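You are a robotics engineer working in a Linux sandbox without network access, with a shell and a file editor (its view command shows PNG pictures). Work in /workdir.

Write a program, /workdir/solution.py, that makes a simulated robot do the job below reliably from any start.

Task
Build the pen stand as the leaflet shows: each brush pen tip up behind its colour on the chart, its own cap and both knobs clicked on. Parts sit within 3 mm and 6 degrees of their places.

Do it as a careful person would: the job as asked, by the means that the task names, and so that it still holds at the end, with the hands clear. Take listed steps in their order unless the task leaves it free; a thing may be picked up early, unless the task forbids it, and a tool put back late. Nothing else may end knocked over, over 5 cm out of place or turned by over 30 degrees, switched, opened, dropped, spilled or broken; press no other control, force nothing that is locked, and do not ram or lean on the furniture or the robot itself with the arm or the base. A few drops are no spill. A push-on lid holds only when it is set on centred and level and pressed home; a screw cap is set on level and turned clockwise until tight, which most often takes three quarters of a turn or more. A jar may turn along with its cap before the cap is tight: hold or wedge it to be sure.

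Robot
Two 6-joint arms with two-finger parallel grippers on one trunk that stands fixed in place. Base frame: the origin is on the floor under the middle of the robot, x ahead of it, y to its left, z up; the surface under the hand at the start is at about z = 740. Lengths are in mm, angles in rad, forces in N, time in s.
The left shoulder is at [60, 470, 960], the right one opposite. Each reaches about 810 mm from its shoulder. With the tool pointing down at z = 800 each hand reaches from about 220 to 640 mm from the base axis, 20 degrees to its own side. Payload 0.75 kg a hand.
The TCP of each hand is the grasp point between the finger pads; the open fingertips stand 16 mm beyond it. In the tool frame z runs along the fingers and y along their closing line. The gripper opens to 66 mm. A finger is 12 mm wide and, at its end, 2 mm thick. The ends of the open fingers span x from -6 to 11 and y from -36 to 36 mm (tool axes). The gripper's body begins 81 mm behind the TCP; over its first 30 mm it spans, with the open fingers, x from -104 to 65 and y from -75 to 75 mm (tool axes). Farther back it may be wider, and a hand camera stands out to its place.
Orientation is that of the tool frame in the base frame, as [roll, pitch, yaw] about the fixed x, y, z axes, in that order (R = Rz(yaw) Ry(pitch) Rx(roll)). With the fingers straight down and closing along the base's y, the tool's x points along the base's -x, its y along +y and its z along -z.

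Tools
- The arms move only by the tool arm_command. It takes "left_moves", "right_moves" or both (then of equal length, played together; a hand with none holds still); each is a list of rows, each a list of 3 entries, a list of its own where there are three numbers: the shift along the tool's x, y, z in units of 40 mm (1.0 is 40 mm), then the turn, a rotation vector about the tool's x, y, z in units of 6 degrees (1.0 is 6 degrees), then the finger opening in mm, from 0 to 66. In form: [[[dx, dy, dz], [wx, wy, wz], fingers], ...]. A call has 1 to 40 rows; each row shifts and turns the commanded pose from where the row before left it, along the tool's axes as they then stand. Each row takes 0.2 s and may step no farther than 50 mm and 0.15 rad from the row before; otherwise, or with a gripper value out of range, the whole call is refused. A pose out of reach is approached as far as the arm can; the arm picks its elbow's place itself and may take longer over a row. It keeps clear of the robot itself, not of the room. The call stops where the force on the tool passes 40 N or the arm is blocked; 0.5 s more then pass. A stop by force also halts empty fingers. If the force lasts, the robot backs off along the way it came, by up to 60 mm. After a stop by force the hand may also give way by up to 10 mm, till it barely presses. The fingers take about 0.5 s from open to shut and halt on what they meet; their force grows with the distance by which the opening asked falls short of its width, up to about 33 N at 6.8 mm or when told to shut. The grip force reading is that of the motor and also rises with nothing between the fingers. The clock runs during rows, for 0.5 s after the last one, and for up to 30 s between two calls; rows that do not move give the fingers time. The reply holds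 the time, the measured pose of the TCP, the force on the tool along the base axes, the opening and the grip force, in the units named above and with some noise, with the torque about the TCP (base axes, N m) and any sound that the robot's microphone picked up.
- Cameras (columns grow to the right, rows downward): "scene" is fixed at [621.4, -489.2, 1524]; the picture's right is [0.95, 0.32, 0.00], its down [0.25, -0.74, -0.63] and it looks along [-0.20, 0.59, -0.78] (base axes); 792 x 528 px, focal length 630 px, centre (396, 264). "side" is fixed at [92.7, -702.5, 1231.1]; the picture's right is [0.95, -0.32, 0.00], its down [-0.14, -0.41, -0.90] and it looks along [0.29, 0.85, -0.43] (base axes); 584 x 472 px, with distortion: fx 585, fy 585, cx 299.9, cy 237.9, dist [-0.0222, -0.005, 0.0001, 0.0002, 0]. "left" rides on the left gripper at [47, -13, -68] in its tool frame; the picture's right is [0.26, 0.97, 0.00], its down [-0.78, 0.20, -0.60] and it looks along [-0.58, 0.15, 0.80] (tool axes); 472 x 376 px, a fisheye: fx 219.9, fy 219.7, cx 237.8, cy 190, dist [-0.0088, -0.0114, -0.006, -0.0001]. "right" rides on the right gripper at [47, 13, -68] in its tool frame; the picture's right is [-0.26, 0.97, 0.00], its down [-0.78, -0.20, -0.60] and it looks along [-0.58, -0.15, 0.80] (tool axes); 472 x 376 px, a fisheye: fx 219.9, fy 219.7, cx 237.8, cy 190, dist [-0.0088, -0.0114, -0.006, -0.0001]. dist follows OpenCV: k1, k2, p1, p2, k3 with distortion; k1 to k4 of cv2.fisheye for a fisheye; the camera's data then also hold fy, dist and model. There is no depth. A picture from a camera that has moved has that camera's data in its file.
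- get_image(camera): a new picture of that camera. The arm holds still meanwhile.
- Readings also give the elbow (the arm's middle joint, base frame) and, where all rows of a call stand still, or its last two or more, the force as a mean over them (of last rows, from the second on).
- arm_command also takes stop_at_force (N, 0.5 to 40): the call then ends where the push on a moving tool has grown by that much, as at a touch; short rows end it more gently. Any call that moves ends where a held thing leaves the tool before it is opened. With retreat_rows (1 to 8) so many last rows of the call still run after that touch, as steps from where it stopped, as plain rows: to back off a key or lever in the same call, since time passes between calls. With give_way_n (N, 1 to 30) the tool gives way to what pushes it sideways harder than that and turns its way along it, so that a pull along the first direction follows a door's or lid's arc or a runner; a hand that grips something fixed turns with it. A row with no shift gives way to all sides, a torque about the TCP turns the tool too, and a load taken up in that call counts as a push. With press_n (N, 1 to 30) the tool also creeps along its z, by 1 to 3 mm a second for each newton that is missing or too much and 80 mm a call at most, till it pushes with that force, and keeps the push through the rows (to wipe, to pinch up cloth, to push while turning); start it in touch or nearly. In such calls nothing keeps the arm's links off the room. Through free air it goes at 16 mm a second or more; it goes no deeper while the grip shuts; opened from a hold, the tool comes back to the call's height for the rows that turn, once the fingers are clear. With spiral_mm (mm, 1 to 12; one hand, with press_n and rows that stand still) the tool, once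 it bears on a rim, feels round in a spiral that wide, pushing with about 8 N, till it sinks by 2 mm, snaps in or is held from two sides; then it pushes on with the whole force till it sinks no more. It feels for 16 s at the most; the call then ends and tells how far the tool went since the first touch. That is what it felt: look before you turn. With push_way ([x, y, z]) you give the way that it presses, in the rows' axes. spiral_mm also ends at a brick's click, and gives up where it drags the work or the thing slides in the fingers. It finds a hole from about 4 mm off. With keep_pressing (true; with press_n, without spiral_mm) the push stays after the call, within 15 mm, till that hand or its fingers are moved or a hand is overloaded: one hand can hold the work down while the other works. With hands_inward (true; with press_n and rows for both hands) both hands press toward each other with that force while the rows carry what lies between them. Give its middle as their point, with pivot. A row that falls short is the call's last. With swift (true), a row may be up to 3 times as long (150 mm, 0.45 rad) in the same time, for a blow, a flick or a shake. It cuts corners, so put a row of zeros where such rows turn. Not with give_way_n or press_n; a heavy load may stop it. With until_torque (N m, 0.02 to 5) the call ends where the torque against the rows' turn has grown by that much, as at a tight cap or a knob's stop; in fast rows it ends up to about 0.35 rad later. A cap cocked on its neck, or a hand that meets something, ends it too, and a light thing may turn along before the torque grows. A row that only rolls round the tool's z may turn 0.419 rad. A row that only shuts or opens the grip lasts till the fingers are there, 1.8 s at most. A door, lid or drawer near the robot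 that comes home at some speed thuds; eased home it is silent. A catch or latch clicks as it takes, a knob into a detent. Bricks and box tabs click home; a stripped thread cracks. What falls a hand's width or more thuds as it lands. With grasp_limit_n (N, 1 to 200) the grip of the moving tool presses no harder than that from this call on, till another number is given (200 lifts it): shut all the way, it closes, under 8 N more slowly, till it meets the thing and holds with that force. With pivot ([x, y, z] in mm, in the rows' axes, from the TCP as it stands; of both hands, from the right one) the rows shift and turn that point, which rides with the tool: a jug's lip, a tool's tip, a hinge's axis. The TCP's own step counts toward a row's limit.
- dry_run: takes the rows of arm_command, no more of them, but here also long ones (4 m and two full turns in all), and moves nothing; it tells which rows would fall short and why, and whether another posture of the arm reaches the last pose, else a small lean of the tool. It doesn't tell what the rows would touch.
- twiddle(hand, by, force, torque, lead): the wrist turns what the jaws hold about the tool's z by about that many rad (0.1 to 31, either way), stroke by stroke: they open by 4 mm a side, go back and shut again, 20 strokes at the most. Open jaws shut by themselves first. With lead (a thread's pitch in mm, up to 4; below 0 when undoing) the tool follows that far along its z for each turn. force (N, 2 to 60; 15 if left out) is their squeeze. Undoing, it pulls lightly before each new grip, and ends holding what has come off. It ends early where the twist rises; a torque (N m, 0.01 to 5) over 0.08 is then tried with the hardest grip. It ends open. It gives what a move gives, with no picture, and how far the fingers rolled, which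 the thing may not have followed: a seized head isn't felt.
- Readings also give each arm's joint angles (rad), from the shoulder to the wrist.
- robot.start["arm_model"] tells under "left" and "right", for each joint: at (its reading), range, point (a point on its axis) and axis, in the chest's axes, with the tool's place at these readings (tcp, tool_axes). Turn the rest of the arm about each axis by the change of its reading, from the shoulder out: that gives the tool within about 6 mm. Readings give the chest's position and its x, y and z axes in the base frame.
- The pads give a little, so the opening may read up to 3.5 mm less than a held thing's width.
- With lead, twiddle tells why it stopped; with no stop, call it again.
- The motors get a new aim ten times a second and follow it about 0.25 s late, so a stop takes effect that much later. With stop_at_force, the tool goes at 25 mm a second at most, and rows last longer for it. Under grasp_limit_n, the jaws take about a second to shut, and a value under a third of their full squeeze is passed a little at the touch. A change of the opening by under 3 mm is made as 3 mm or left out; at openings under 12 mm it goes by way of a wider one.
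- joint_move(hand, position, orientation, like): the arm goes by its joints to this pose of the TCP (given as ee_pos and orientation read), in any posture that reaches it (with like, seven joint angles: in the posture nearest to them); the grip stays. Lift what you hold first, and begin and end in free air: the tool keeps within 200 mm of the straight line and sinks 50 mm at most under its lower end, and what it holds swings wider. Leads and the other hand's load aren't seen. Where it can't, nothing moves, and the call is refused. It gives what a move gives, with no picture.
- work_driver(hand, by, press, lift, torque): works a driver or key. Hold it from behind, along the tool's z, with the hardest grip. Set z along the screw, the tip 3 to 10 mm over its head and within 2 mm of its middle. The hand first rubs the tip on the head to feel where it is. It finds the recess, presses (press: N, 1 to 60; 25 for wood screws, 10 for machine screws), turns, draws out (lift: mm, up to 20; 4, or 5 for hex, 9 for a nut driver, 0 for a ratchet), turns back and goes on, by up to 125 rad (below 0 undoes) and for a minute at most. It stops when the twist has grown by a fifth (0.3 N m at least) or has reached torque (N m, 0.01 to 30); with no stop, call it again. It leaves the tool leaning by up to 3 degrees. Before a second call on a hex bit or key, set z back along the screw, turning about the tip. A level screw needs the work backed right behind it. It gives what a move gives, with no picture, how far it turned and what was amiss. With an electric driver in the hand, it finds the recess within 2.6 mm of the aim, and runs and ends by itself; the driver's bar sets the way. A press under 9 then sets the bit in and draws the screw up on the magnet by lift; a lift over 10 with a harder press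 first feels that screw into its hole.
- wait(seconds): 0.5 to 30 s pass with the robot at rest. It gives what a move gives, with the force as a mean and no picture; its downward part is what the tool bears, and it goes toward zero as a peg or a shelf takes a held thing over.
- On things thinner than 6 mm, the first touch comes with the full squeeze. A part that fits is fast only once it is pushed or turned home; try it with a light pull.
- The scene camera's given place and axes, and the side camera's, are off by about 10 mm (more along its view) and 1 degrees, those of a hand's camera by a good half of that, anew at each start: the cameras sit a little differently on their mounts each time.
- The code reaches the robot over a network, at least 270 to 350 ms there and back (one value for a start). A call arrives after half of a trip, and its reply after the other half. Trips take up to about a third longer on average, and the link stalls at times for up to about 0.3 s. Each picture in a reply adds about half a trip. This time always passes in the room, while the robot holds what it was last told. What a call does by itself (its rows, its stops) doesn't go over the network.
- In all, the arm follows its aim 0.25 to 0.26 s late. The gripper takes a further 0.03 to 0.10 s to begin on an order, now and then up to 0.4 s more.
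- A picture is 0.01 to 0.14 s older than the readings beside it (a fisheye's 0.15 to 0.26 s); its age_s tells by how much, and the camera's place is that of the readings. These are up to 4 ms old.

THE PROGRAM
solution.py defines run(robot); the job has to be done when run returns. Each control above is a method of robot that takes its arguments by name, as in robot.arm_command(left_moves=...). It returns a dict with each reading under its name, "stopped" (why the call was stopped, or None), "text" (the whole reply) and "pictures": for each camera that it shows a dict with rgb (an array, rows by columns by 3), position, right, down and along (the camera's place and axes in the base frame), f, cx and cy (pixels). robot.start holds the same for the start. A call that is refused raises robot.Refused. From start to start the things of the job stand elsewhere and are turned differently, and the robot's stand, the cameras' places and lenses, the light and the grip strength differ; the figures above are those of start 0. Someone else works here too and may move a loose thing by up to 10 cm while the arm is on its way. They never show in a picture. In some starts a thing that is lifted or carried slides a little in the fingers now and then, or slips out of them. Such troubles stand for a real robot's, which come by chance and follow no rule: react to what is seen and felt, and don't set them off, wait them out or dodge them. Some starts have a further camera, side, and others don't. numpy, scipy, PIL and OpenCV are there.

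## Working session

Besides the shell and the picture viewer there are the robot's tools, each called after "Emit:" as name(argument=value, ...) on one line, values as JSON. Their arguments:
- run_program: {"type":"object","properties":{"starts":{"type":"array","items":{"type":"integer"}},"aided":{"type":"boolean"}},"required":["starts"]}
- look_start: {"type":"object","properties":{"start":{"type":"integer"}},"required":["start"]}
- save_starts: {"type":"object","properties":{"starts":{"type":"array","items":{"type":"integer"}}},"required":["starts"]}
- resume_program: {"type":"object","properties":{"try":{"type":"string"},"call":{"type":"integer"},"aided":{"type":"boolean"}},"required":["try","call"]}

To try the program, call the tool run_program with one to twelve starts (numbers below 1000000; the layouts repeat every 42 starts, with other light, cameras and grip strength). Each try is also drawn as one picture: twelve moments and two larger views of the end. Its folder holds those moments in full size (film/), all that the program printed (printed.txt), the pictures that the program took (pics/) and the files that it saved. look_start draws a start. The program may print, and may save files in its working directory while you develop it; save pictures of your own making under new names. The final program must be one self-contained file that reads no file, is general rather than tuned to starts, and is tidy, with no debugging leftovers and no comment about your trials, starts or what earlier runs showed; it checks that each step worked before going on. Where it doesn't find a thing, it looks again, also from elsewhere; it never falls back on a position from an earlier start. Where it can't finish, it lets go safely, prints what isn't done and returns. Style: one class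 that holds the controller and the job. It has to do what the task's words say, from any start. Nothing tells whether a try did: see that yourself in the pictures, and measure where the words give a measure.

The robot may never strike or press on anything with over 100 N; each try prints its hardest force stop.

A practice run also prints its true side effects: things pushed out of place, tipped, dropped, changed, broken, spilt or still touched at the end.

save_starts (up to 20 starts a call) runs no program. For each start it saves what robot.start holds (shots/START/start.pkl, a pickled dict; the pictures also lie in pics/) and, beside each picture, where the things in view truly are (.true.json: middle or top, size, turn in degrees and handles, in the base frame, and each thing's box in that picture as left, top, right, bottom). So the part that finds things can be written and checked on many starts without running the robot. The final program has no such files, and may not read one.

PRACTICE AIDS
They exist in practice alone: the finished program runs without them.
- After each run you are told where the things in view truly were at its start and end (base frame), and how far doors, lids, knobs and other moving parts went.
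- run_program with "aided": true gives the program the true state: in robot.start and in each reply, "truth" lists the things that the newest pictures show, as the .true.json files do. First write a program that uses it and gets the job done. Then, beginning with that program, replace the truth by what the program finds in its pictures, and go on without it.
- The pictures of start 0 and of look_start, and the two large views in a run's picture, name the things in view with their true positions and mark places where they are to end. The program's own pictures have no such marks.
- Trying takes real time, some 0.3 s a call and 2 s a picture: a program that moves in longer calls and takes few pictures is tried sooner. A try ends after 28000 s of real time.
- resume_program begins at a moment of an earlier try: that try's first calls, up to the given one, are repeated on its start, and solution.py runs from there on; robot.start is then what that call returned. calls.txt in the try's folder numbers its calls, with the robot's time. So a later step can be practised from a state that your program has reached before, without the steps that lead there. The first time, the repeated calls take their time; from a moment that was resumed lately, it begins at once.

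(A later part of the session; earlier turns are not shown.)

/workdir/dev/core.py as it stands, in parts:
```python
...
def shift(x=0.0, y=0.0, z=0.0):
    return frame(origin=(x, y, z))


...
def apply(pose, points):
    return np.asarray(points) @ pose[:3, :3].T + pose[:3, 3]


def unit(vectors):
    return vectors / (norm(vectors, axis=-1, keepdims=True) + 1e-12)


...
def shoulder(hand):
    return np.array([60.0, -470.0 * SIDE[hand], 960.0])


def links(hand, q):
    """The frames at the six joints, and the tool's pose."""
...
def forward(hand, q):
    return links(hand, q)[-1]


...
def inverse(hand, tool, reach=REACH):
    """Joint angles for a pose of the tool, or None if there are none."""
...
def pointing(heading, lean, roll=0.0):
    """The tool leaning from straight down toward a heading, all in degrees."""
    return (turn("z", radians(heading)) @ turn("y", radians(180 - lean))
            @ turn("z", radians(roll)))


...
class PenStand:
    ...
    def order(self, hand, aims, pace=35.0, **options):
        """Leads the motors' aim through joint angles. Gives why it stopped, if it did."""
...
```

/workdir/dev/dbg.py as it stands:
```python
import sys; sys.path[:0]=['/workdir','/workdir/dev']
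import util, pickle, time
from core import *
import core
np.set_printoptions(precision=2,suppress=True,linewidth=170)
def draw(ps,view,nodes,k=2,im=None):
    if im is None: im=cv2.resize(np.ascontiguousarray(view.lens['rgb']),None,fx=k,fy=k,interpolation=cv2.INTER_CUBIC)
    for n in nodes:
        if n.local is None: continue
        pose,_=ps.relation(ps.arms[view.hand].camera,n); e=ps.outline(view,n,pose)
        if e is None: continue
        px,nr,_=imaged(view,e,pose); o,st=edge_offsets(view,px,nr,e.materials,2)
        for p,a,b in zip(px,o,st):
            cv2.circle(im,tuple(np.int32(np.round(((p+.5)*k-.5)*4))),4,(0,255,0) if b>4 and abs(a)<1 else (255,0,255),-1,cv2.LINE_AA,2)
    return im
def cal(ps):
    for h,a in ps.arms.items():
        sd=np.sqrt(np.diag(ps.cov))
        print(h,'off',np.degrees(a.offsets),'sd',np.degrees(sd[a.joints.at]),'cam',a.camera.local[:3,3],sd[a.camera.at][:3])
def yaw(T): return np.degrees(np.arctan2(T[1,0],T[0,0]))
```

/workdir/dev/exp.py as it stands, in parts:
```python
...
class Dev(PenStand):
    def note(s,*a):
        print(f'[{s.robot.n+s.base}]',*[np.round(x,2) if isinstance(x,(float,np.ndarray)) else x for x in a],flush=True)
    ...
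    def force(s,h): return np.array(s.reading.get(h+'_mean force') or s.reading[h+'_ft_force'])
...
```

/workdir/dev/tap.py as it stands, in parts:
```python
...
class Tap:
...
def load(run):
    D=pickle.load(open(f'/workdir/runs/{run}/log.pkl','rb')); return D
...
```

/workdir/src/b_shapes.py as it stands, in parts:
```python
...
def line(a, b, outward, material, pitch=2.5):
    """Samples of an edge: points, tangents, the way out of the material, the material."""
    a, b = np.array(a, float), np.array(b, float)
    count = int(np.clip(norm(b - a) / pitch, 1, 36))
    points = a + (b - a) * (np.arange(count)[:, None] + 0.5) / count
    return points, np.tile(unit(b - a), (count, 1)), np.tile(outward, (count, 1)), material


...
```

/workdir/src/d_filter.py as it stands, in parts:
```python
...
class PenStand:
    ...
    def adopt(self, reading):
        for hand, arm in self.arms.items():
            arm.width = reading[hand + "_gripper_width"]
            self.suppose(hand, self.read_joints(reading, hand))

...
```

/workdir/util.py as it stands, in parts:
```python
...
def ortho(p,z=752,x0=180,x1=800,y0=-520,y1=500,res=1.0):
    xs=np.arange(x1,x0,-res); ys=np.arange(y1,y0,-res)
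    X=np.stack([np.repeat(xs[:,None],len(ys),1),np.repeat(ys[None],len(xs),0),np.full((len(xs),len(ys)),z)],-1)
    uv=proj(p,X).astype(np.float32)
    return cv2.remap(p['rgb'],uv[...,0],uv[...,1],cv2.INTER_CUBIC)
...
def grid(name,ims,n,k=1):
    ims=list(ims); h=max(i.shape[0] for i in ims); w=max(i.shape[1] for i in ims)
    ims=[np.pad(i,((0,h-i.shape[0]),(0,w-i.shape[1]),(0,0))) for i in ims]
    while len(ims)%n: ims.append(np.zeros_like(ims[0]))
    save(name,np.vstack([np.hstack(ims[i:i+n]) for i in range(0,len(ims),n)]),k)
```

Emit:
run_program(starts=[14,27], aided=true)

```text
start 14: the program ran to its end; ended at 153 s after 70 calls; force stops 0; side effects: pen pillar1 is still touched; picture: runs/012_start14/film.png
truly, at the start (base frame, mm): pen stand foot middle [460.0, 50.0, 752.0], turned -86.0 degrees; pillar middle [586.0, -296.0, 776.0], turned 69.0 degrees; pillar middle [620.0, -235.0, 776.0], turned 2.0 degrees; pen deck middle [354.0, -121.0, 756.0], turned -92.0 degrees; colour chart middle [587.0, 294.0, 765.0], turned -82.0 degrees; red brush pen middle [300.0, 176.0, 759.0], turned -95.0 degrees; orange brush pen middle [309.0, 284.0, 759.0], turned -95.0 degrees; yellow brush pen middle [293.0, 104.0, 759.0], turned -95.0 degrees; green brush pen middle [306.0, 248.0, 759.0], turned -95.0 degrees; blue brush pen middle [312.0, 319.0, 759.0], turned -95.0 degrees; purple brush pen middle [296.0, 139.0, 759.0], turned -95.0 degrees; pink brush pen middle [303.0, 211.0, 759.0], turned -95.0 degrees; pillar knob middle [454.0, -157.0, 765.0], turned -82.0 degrees; pillar knob middle [462.0, -217.0, 765.0], turned -82.0 degrees; red brush pen cap middle [258.0, -114.0, 768.0], turned -86.0 degrees; orange brush pen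 cap middle [282.0, -229.0, 758.0], turned 173.0 degrees
truly, at the end (base frame, mm): pen stand foot middle [460.0, 50.0, 752.0], turned -86.0 degrees; pillar middle [586.0, -296.0, 776.0], turned 69.0 degrees; pillar middle [461.0, 180.0, 787.0], turned 103.0 degrees; pen deck middle [354.0, -121.0, 756.0], turned -92.0 degrees; colour chart middle [587.0, 294.0, 765.0], turned -82.0 degrees; red brush pen middle [300.0, 176.0, 759.0], turned -95.0 degrees; orange brush pen middle [309.0, 284.0, 759.0], turned -95.0 degrees; yellow brush pen middle [293.0, 104.0, 759.0], turned -95.0 degrees; green brush pen middle [306.0, 248.0, 759.0], turned -95.0 degrees; blue brush pen middle [312.0, 319.0, 759.0], turned -95.0 degrees; purple brush pen middle [296.0, 139.0, 759.0], turned -95.0 degrees; pink brush pen middle [303.0, 211.0, 759.0], turned -95.0 degrees; pillar knob middle [454.0, -157.0, 765.0], turned -82.0 degrees; pillar knob middle [462.0, -217.0, 765.0], turned -82.0 degrees; red brush pen cap middle [258.0, -114.0, 768.0], turned -86.0 degrees; orange brush pen cap middle [282.0, -229.0, 758.0], turned 173.0 degrees
[44] missing []
[44] plan 1 right 56.0
[52] closed 6.8
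[55] in hand [True] 6.8 [ 0.88 -0.76 -1.15 -0.01  0.    0.  ]
[57] hover [True, True] [-0.6  -0.96 -4.29 -1.23 -0.27  0.3 ] doubt 0.54
[59] own [True, True] [-0.25 -1.51 -3.02 -0.54  0.51  0.05] doubt 0.41
[61] other [True, False] [-0.42 -2.06 -5.39 -0.6   0.59 -0.01] doubt 0.53
[62] step [-0.46 -2.41 -3.45 -0.74  0.52  0.03] [-5.3 -5.8  2.9]
[63] step [ 1.85  0.17 -2.84  0.33 -0.28 -0.23] [ 5.8  7.7 -2.9]
[64] step [ 1.24  0.55  0.07  0.17 -0.19 -0.38] [-1.1 -0.3 -1.7]
[65] step [-0.01 -0.1  -1.65 -0.03 -0.1  -0.13] [ 2.8  3.4 -2.4]
[66]    ['the right tool went since the first touch: [-0.8, -2.1, -1.0]'] 149.4
[68] in [ 3.71  7.88 -3.06  3.92 -1.89  0.93] [True, True] [True, False] [ 3.28  5.15 -0.91  4.32 -1.85  0.99] [-1.19 -0.48  8.64]
[69]    [] 152.1
[70] open [True, True] [-130.96    7.64   -9.64]
Traceback (most recent call last):
  File "solution.py", line 28, in put
    T=ps.backed_off(ps.pose(arm.tool),55); ps.glide(h,T,12)
                                           ~~~~~~~~^^^^^^^^
  File "/workdir/dev/core.py", line 913, in glide
    raise Trouble(f"the {hand} arm cannot go straight there")
core.Trouble: the right arm cannot go straight there

start 27: the program ran to its end; ended at 200 s after 95 calls; force stops 0; side effects: none; picture: runs/012_start27/film.png
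truly, at the start (base frame, mm): pen stand foot middle [462.0, 62.0, 752.0], turned -89.0 degrees; pillar middle [557.0, 8.0, 776.0], turned 56.0 degrees; pillar middle [500.0, -156.0, 776.0], turned -175.0 degrees; pen deck middle [363.0, -146.0, 756.0], turned -95.0 degrees; colour chart middle [559.0, 221.0, 765.0], turned -93.0 degrees; red brush pen middle [305.0, 132.0, 759.0], turned -85.0 degrees; orange brush pen middle [296.0, 240.0, 759.0], turned -85.0 degrees; yellow brush pen middle [312.0, 59.0, 759.0], turned -85.0 degrees; green brush pen middle [299.0, 204.0, 759.0], turned -85.0 degrees; blue brush pen middle [293.0, 274.0, 759.0], turned -85.0 degrees; purple brush pen middle [309.0, 95.0, 759.0], turned -85.0 degrees; pink brush pen middle [302.0, 167.0, 759.0], turned -85.0 degrees; pillar knob middle [488.0, -225.0, 765.0], turned -85.0 degrees; pillar knob middle [494.0, -285.0, 765.0], turned -85.0 degrees; red brush pen cap middle [250.0, -84.0, 768.0], turned -83.0 degrees; orange brush pen cap middle [265.0, -203.0, 768.0], turned -83.0 degrees
truly, at the end (base frame, mm): pen stand foot middle [462.0, 62.0, 752.0], turned -89.0 degrees; pillar middle [467.0, 192.0, 787.0], turned 117.0 degrees; pillar middle [473.0, -68.0, 787.0], turned -164.0 degrees; pen deck middle [363.0, -146.0, 756.0], turned -95.0 degrees; colour chart middle [559.0, 221.0, 765.0], turned -93.0 degrees; red brush pen middle [305.0, 132.0, 759.0], turned -85.0 degrees; orange brush pen middle [296.0, 240.0, 759.0], turned -85.0 degrees; yellow brush pen middle [312.0, 59.0, 759.0], turned -85.0 degrees; green brush pen middle [299.0, 204.0, 759.0], turned -85.0 degrees; blue brush pen middle [293.0, 274.0, 759.0], turned -85.0 degrees; purple brush pen middle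 [309.0, 95.0, 759.0], turned -85.0 degrees; pink brush pen middle [302.0, 167.0, 759.0], turned -85.0 degrees; pillar knob middle [488.0, -225.0, 765.0], turned -85.0 degrees; pillar knob middle [494.0, -285.0, 765.0], turned -85.0 degrees; red brush pen cap middle [250.0, -84.0, 768.0], turned -83.0 degrees; orange brush pen cap middle [265.0, -203.0, 768.0], turned -83.0 degrees
[43] missing []
[43] plan 1 left 27.0
[49] closed 16.6
[52] in hand [True] 16.6 [ 0.28  0.49  1.04 -0.01  0.03  0.  ]
[54] hover [True, True] [ 1.62  0.76  3.11 -0.18 -0.35 -0.34] doubt 0.35
[56] own [True, True] [-1.15  2.25 -1.45  0.25  0.34 -0.12] doubt 0.3
[58] other [True, True] [-1.65  2.25 -1.57  0.29  0.3  -0.19] doubt 0.4
[59] step [ 0.74  0.16  0.74  0.12 -0.18 -0.09] [-3.4  2.6  2.2]
[60]    ['the left tool went since the first touch: [-1.1, 1.1, -12.5]', 'stopped in row 2 (left hand): it sank and bears again, or is held from two sides; the commanded pose is now the measured one'] 137.6
[62] in [ 0.55 -0.01 -0.55 -0.52 -0.86 -0.22] [True, True] [True, True] [ 0.38  0.4  -0.11  0.21 -0.77 -0.26] [-1.39  1.74  8.05]
[63]    [] 140.4
[64] open [True, True] [-130.41    8.53  -12.11]
[67] done [ 0.54  0.68 -2.37  0.32 -0.09  0.09] [True, True] [True, True] [-130.4     8.53  -13.66] [0. 0.]
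[68]    [] 145.4
[68] sync [ 0.01 -0.08  0.66  0.48 -0.29 -0.34] [-0.15  1.71  0.18  0.06 -0.11 -0.06] [-0.04  0.7  -0.12 -0.02  0.31 -0.08]
[68] plan 1 right 15.0
[76] closed 16.6
[79] in hand [True] 16.6 [-2.26 -0.3   0.18 -0.01  0.02  0.  ]
[81] hover [True, True] [-1.92  1.04  0.72 -0.22 -0.06  0.36] doubt 0.42
[83] own [True, True] [ 0.32 -0.66  0.8   0.03 -0.19  0.03] doubt 0.37
[85] other [True, True] [-0.02 -1.6   0.07  0.14 -0.36 -0.07] doubt 0.42
[86] step [ 0.12 -0.73 -0.09 -0.18  0.04 -0.04] [-4.2 -5.   1.6]
[87]    ['the right tool went since the first touch: [0.1, 0.0, -4.0]'] 192.2
[89] in [ 1.74  0.7  -4.74  0.9  -0.89  0.32] [True, True] [True, True] [ 0.74  0.07 -0.79 -0.24 -0.16  0.48] [-0.31 -0.11  8.92]
[90]    [] 194.9
[91] open [True, None] [129.94   8.75 -12.78]
[94] done [ -4.84  -3.3  -15.04  -1.42   1.27  -0.87] [True, True] [True, True] [129.99   8.54 -12.07] [ 0.   -0.01]
[95]    [] 199.8
[95] sync [-0.04 -0.1   0.2   0.28 -0.21 -0.71] [-0.02  2.18 -0.12  0.09  0.4  -0.09] [-0.08  1.12 -0.24  0.23  0.62  0.2 ]
```

```bash
cd /workdir; python3 - <<'E'
import sys,glob; sys.path[:0]=['/workdir/dev']
from tap import *
rows=[]
for i,f in enumerate(sorted(glob.glob('runs/*/cal.pkl'))):
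    D=load(f.split('/')[1]); last={}
    for h,path,aim,q,off,sag in D['moves']:
        P=[last.get(h)]+[p-off for p in path]; last[h]=q
        if P[0] is None: continue
        ch=P[-1]-P[-2]; L=links(h,q); sh=shoulder(h); e=unit(np.r_[(L[3][:3,3]-sh)[:2],0])
        pts=[L[2][:3,3],L[3][:3,3],apply(L[-1],(0,0,-90))]; r=[(p-sh)@e for p in pts]
        g1=.9*r[0]+.6*r[1]+.8*r[2]; g2=.6*(r[1]-r[0])+.8*(r[2]-r[0])
        rows.append((i,h=='left',g1/1000,g2/1000,*ch,*np.degrees(q-aim)))
R=np.array(rows)
for j,g in ((0,None),(1,2),(2,3),(3,None),(4,None),(5,None)):
    for w in (1,-1):
        m=R[:,4+j]*w>.05; y=R[m,10+j]
        X=np.c_[np.ones(m.sum()),R[m,g]] if g else np.ones((m.sum(),1)); c=np.linalg.lstsq(X,y,rcond=None)[0]; res=y-X@c
        print(j,w,m.sum(),c,'res',res.std().round(2),'per start',np.array([res[R[m,0]==i].mean() for i in range(10)]), R[m,g].min().round(2) if g else '',R[m,g].max().round(2) if g else '')
E
```

```text
0 1 83 [-0.1] res 0.26 per start [-0.    0.06  0.09 -0.08 -0.02  0.03 -0.16  0.06  0.02 -0.04]  
0 -1 76 [0.03] res 0.21 per start [ 0.02 -0.11 -0.   -0.01 -0.07 -0.03  0.01  0.08  0.11  0.01]  
1 1 109 [-0.82  0.64] res 0.26 per start [ 0.06  0.07 -0.13 -0.07 -0.12 -0.05  0.12  0.04 -0.    0.09] 0.6 1.1
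1 -1 76 [-0.38  1.91] res 0.24 per start [ 0.02  0.02  0.   -0.06 -0.08  0.05  0.1  -0.01 -0.06  0.02] 0.38 0.94
2 1 95 [-1.18  2.18] res 0.3 per start [ 0.02 -0.02  0.02  0.19  0.03  0.01 -0.15  0.02  0.05 -0.1 ] 0.31 0.43
2 -1 93 [ 2.65 -5.69] res 0.53 per start [ 0.14 -0.21  0.16  0.13  0.07  0.02 -0.24 -0.1   0.11 -0.1 ] 0.35 0.45
3 1 78 [-0.21] res 0.37 per start [-0.12  0.03 -0.05  0.1   0.15  0.11  0.04 -0.11 -0.12  0.01]  
3 -1 50 [0.2] res 0.48 per start [-0.38  0.13  0.    0.04  0.13 -0.03 -0.08 -0.08  0.13  0.08]  
4 1 53 [-0.14] res 0.35 per start [-0.15  0.22 -0.03 -0.04 -0.01 -0.11  0.04  0.05  0.05 -0.12]  
4 -1 101 [0.28] res 0.28 per start [-0.07  0.05 -0.04 -0.03  0.07  0.14  0.06 -0.16  0.02 -0.06]  
5 1 66 [-0.19] res 0.47 per start [ 0.28 -0.12  0.04  0.06  0.04  0.06 -0.3   0.03 -0.11 -0.06]  
5 -1 94 [0.05] res 0.4 per start [ 0.   -0.04 -0.12  0.05 -0.16 -0.16  0.13  0.18  0.12 -0.07]  
```

```bash
cd /workdir; cat > solution.py <<'E'
import sys; sys.path[:0]=['/workdir/dev']
from exp import *
def say(ps): return [l[:200] for l in ps.reading['text'].splitlines() if not l.startswith(('left','right','chest','time'))]
def run(robot):
    tap=Tap(robot); ps=Dev(tap); h='right'; arm=ps.arms[h]
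    def to(z,pace=8): ps.order(h,[inverse(h,shift(450,-300,z)@pointing(20,10))]*2,pace)
    def st(tag): ps.note(tag,np.degrees(arm.q-arm.aim)[:5],np.array(ps.reading['right_ee_pos']),ps.force(h),say(ps))
    def sync(q):
        T=forward(h,q); ps.reading=tap.joint_move(hand=h,position=list(T[:3,3]),orientation=list(Rotation.from_matrix(T[:3,:3]).as_euler('xyz')),like=list(np.insert(arm.q,2,0))); ps.adopt(ps.reading); arm.aim=q
    arm.opening=0; to(900,30); to(800); st('down'); to(830); st('up')
    for z in (765,755,750,745,740,735): to(z,4); st(f'z{z}')
    to(790); to(768,4); st('above')
    ps.order(h,[arm.aim]*8,press_n=10); arm.aim=arm.q; st('press')
    ps.reading=tap.wait(seconds=1); ps.adopt(ps.reading); st('wait')
    to(830); st('up'); to(800); st('down'); sync(arm.aim); st('sync'); to(830); st('up'); to(768,4); st('down')
    ps.order(h,[arm.aim]*8,press_n=25); arm.aim=arm.q; st('press')
    sync(arm.q-arm.sag); st('sync'); to(830); st('up'); to(800); st('down')
E
```

```text
(no output)
```

Emit:
run_program(starts=[0], aided=true)

```text
start 0: the program ran to its end; ended at 49 s after 22 calls; force stops 3, the hardest at 45 N; side effects: none; picture: runs/013_start0/film.png
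truly, at the start (base frame, mm): pen stand foot middle [468.0, 84.0, 752.0], turned -91.0 degrees; pillar middle [360.0, -270.0, 776.0], turned 94.0 degrees; pillar middle [529.0, -232.0, 776.0], turned -72.0 degrees; pen deck middle [371.0, -77.0, 756.0], turned -88.0 degrees; colour chart middle [559.0, 287.0, 765.0], turned -86.0 degrees; red brush pen middle [318.0, 236.0, 759.0], turned -78.0 degrees; orange brush pen middle [296.0, 342.0, 759.0], turned -78.0 degrees; yellow brush pen middle [332.0, 165.0, 759.0], turned -78.0 degrees; green brush pen middle [303.0, 307.0, 759.0], turned -78.0 degrees; blue brush pen middle [289.0, 377.0, 759.0], turned -78.0 degrees; purple brush pen middle [325.0, 200.0, 759.0], turned -78.0 degrees; pink brush pen middle [311.0, 271.0, 759.0], turned -78.0 degrees; pillar knob middle [530.0, -108.0, 765.0], turned -93.0 degrees; pillar knob middle [526.0, -168.0, 765.0], turned -93.0 degrees; red brush pen cap middle [272.0, -7.0, 768.0], turned -97.0 degrees; orange brush pen cap middle [272.0, -121.0, 758.0], turned 157.0 degrees
truly, at the end (base frame, mm): pen stand foot middle [468.0, 84.0, 752.0], turned -91.0 degrees; pillar middle [360.0, -270.0, 776.0], turned 94.0 degrees; pillar middle [529.0, -232.0, 776.0], turned -72.0 degrees; pen deck middle [371.0, -77.0, 756.0], turned -88.0 degrees; colour chart middle [559.0, 287.0, 765.0], turned -86.0 degrees; red brush pen middle [318.0, 236.0, 759.0], turned -78.0 degrees; orange brush pen middle [296.0, 342.0, 759.0], turned -78.0 degrees; yellow brush pen middle [332.0, 165.0, 759.0], turned -78.0 degrees; green brush pen middle [303.0, 307.0, 759.0], turned -78.0 degrees; blue brush pen middle [289.0, 377.0, 759.0], turned -78.0 degrees; purple brush pen middle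 [325.0, 200.0, 759.0], turned -78.0 degrees; pink brush pen middle [311.0, 271.0, 759.0], turned -78.0 degrees; pillar knob middle [530.0, -108.0, 765.0], turned -93.0 degrees; pillar knob middle [526.0, -168.0, 765.0], turned -93.0 degrees; red brush pen cap middle [272.0, -7.0, 768.0], turned -97.0 degrees; orange brush pen cap middle [272.0, -121.0, 758.0], turned 157.0 degrees
.01 -0.59 -0.18  1.24 -0.02] [ 452.2 -296.8  770.1] [1.4 0.2 1.7] []
[5] z755 [ 0.12 -0.41 -0.14  1.29  0.15] [ 450.5 -296.5  758.5] [ 0.4 -1.4  1.5] []
[6] z750 [ 0.1  -0.95 -0.11  1.31  0.63] [ 450.7 -296.6  757.1] [-5.7 -2.  13.7] []
[7] z745 [ 0.09 -1.69 -0.01  1.34  1.17] [ 450.9 -296.6  756.9] [-13.6  -6.8  27.9] []
[8] z740 [ 0.    0.55 -0.1   0.    0.15] [ 451.2 -297.5  757.3] [-0.9  0.8  0.9] ['stops so far: 1, the hardest at 43 N', 'stopped in row 3 (right hand): the force on the tool passed its limit at 43 N (the readings are from after the stop); the commanded pose is now the measured one']
[9] z735 [ 0.    0.55 -0.1   0.    0.15] [ 452.8 -296.5  757. ] [-2.1 -1.3  5.2] ['stops so far: 2, the hardest at 45 N', 'stopped in row 7 (right hand): the force on the tool passed its limit at 45 N (the readings are from after the stop); the commanded pose is now the measured one']
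[11] above [-0.13 -0.13 -0.04  0.42 -0.17] [ 451.2 -299.7  769.3] [0.4 0.6 1.7] ['stops so far: 2, the hardest at 45 N']
[12] press [0. 0. 0. 0. 0.] [ 449.7 -300.2  757.1] [-5.4  -2.35 10.37] ['stops so far: 2, the hardest at 45 N']
[13] wait [ 0.   -0.01 -0.01  0.    0.03] [ 449.7 -300.2  757.2] [-2.34 -0.81  4.17] ['stops so far: 2, the hardest at 45 N']
[14] up [-0.37  1.19  0.15  0.26  0.11] [ 446.9 -303.7  820.4] [-0.6  0.  -4. ] ['stops so far: 2, the hardest at 45 N']
[15] down [-0.3   0.   -0.67  0.38  0.19] [ 454.3 -299.7  802.8] [ 0.1 -0.1  2.2] ['stops so far: 2, the hardest at 45 N']
[16] sync [-0.34  0.21 -0.11  0.4  -0.02] [ 450.9 -301.5  798.9] [0.1 0.3 2.2] ['stops so far: 2, the hardest at 45 N']
[17] up [-0.03  1.56  0.82  0.12 -0.04] [ 441.4 -303.7  814.9] [-0.5  0.6 -2.8] ['stops so far: 2, the hardest at 45 N']
[18] down [ 0.02  0.06 -0.25  0.23  0.59] [ 449.4 -299.7  768.2] [1.  0.3 1.4] ['stops so far: 2, the hardest at 45 N']
[19] press [0. 0. 0. 0. 0.] [ 447.8 -300.6  757.3] [-7.09 -3.17 12.9 ] ['stops so far: 3, the hardest at 45 N', 'stopped in row 6 (right hand): the force on the tool passed its limit at 40 N (the readings are from after the stop); the commanded pose is now the measured one']
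[20] sync [ 0.    0.55 -0.1   0.    0.15] [ 447.8 -300.6  757.3] [ 0.3 -0.1  3.9] ['stops so far: 3, the hardest at 45 N']
[21] up [-0.04  1.44  0.91  0.15  0.04] [ 440.9 -304.   815.3] [-0.5  1.  -3.8] ['stops so far: 3, the hardest at 45 N']
[22] down [-0.06  0.55 -0.11  0.35  0.17] [ 448.6 -300.3  796.3] [0.3 0.1 2. ] ['stops so far: 3, the hardest at 45 N']
```

```bash
cd /workdir; python3 - <<'E'
import util,cv2,numpy as np
ims=[]
for s in (13,32,3,35,15,9):
    p=util.load(s)['pictures']['scene']; im=util.ortho(p,745,170,830,-750,750,1.8).copy()
    for y in range(-700,701,100):
        u=int((750-y)/1.8); cv2.line(im,(u,0),(u,8),(255,0,0),1); cv2.putText(im,str(y),(u-12,20),0,.35,(255,0,0))
    for x in range(200,801,100):
        v=int((830-x)/1.8); cv2.putText(im,f'-{x}',(0,v+3),0,.35,(255,0,0))
    ims.append(im)
util.grid('a',ims,2)
E
```

```text
(no output)
```

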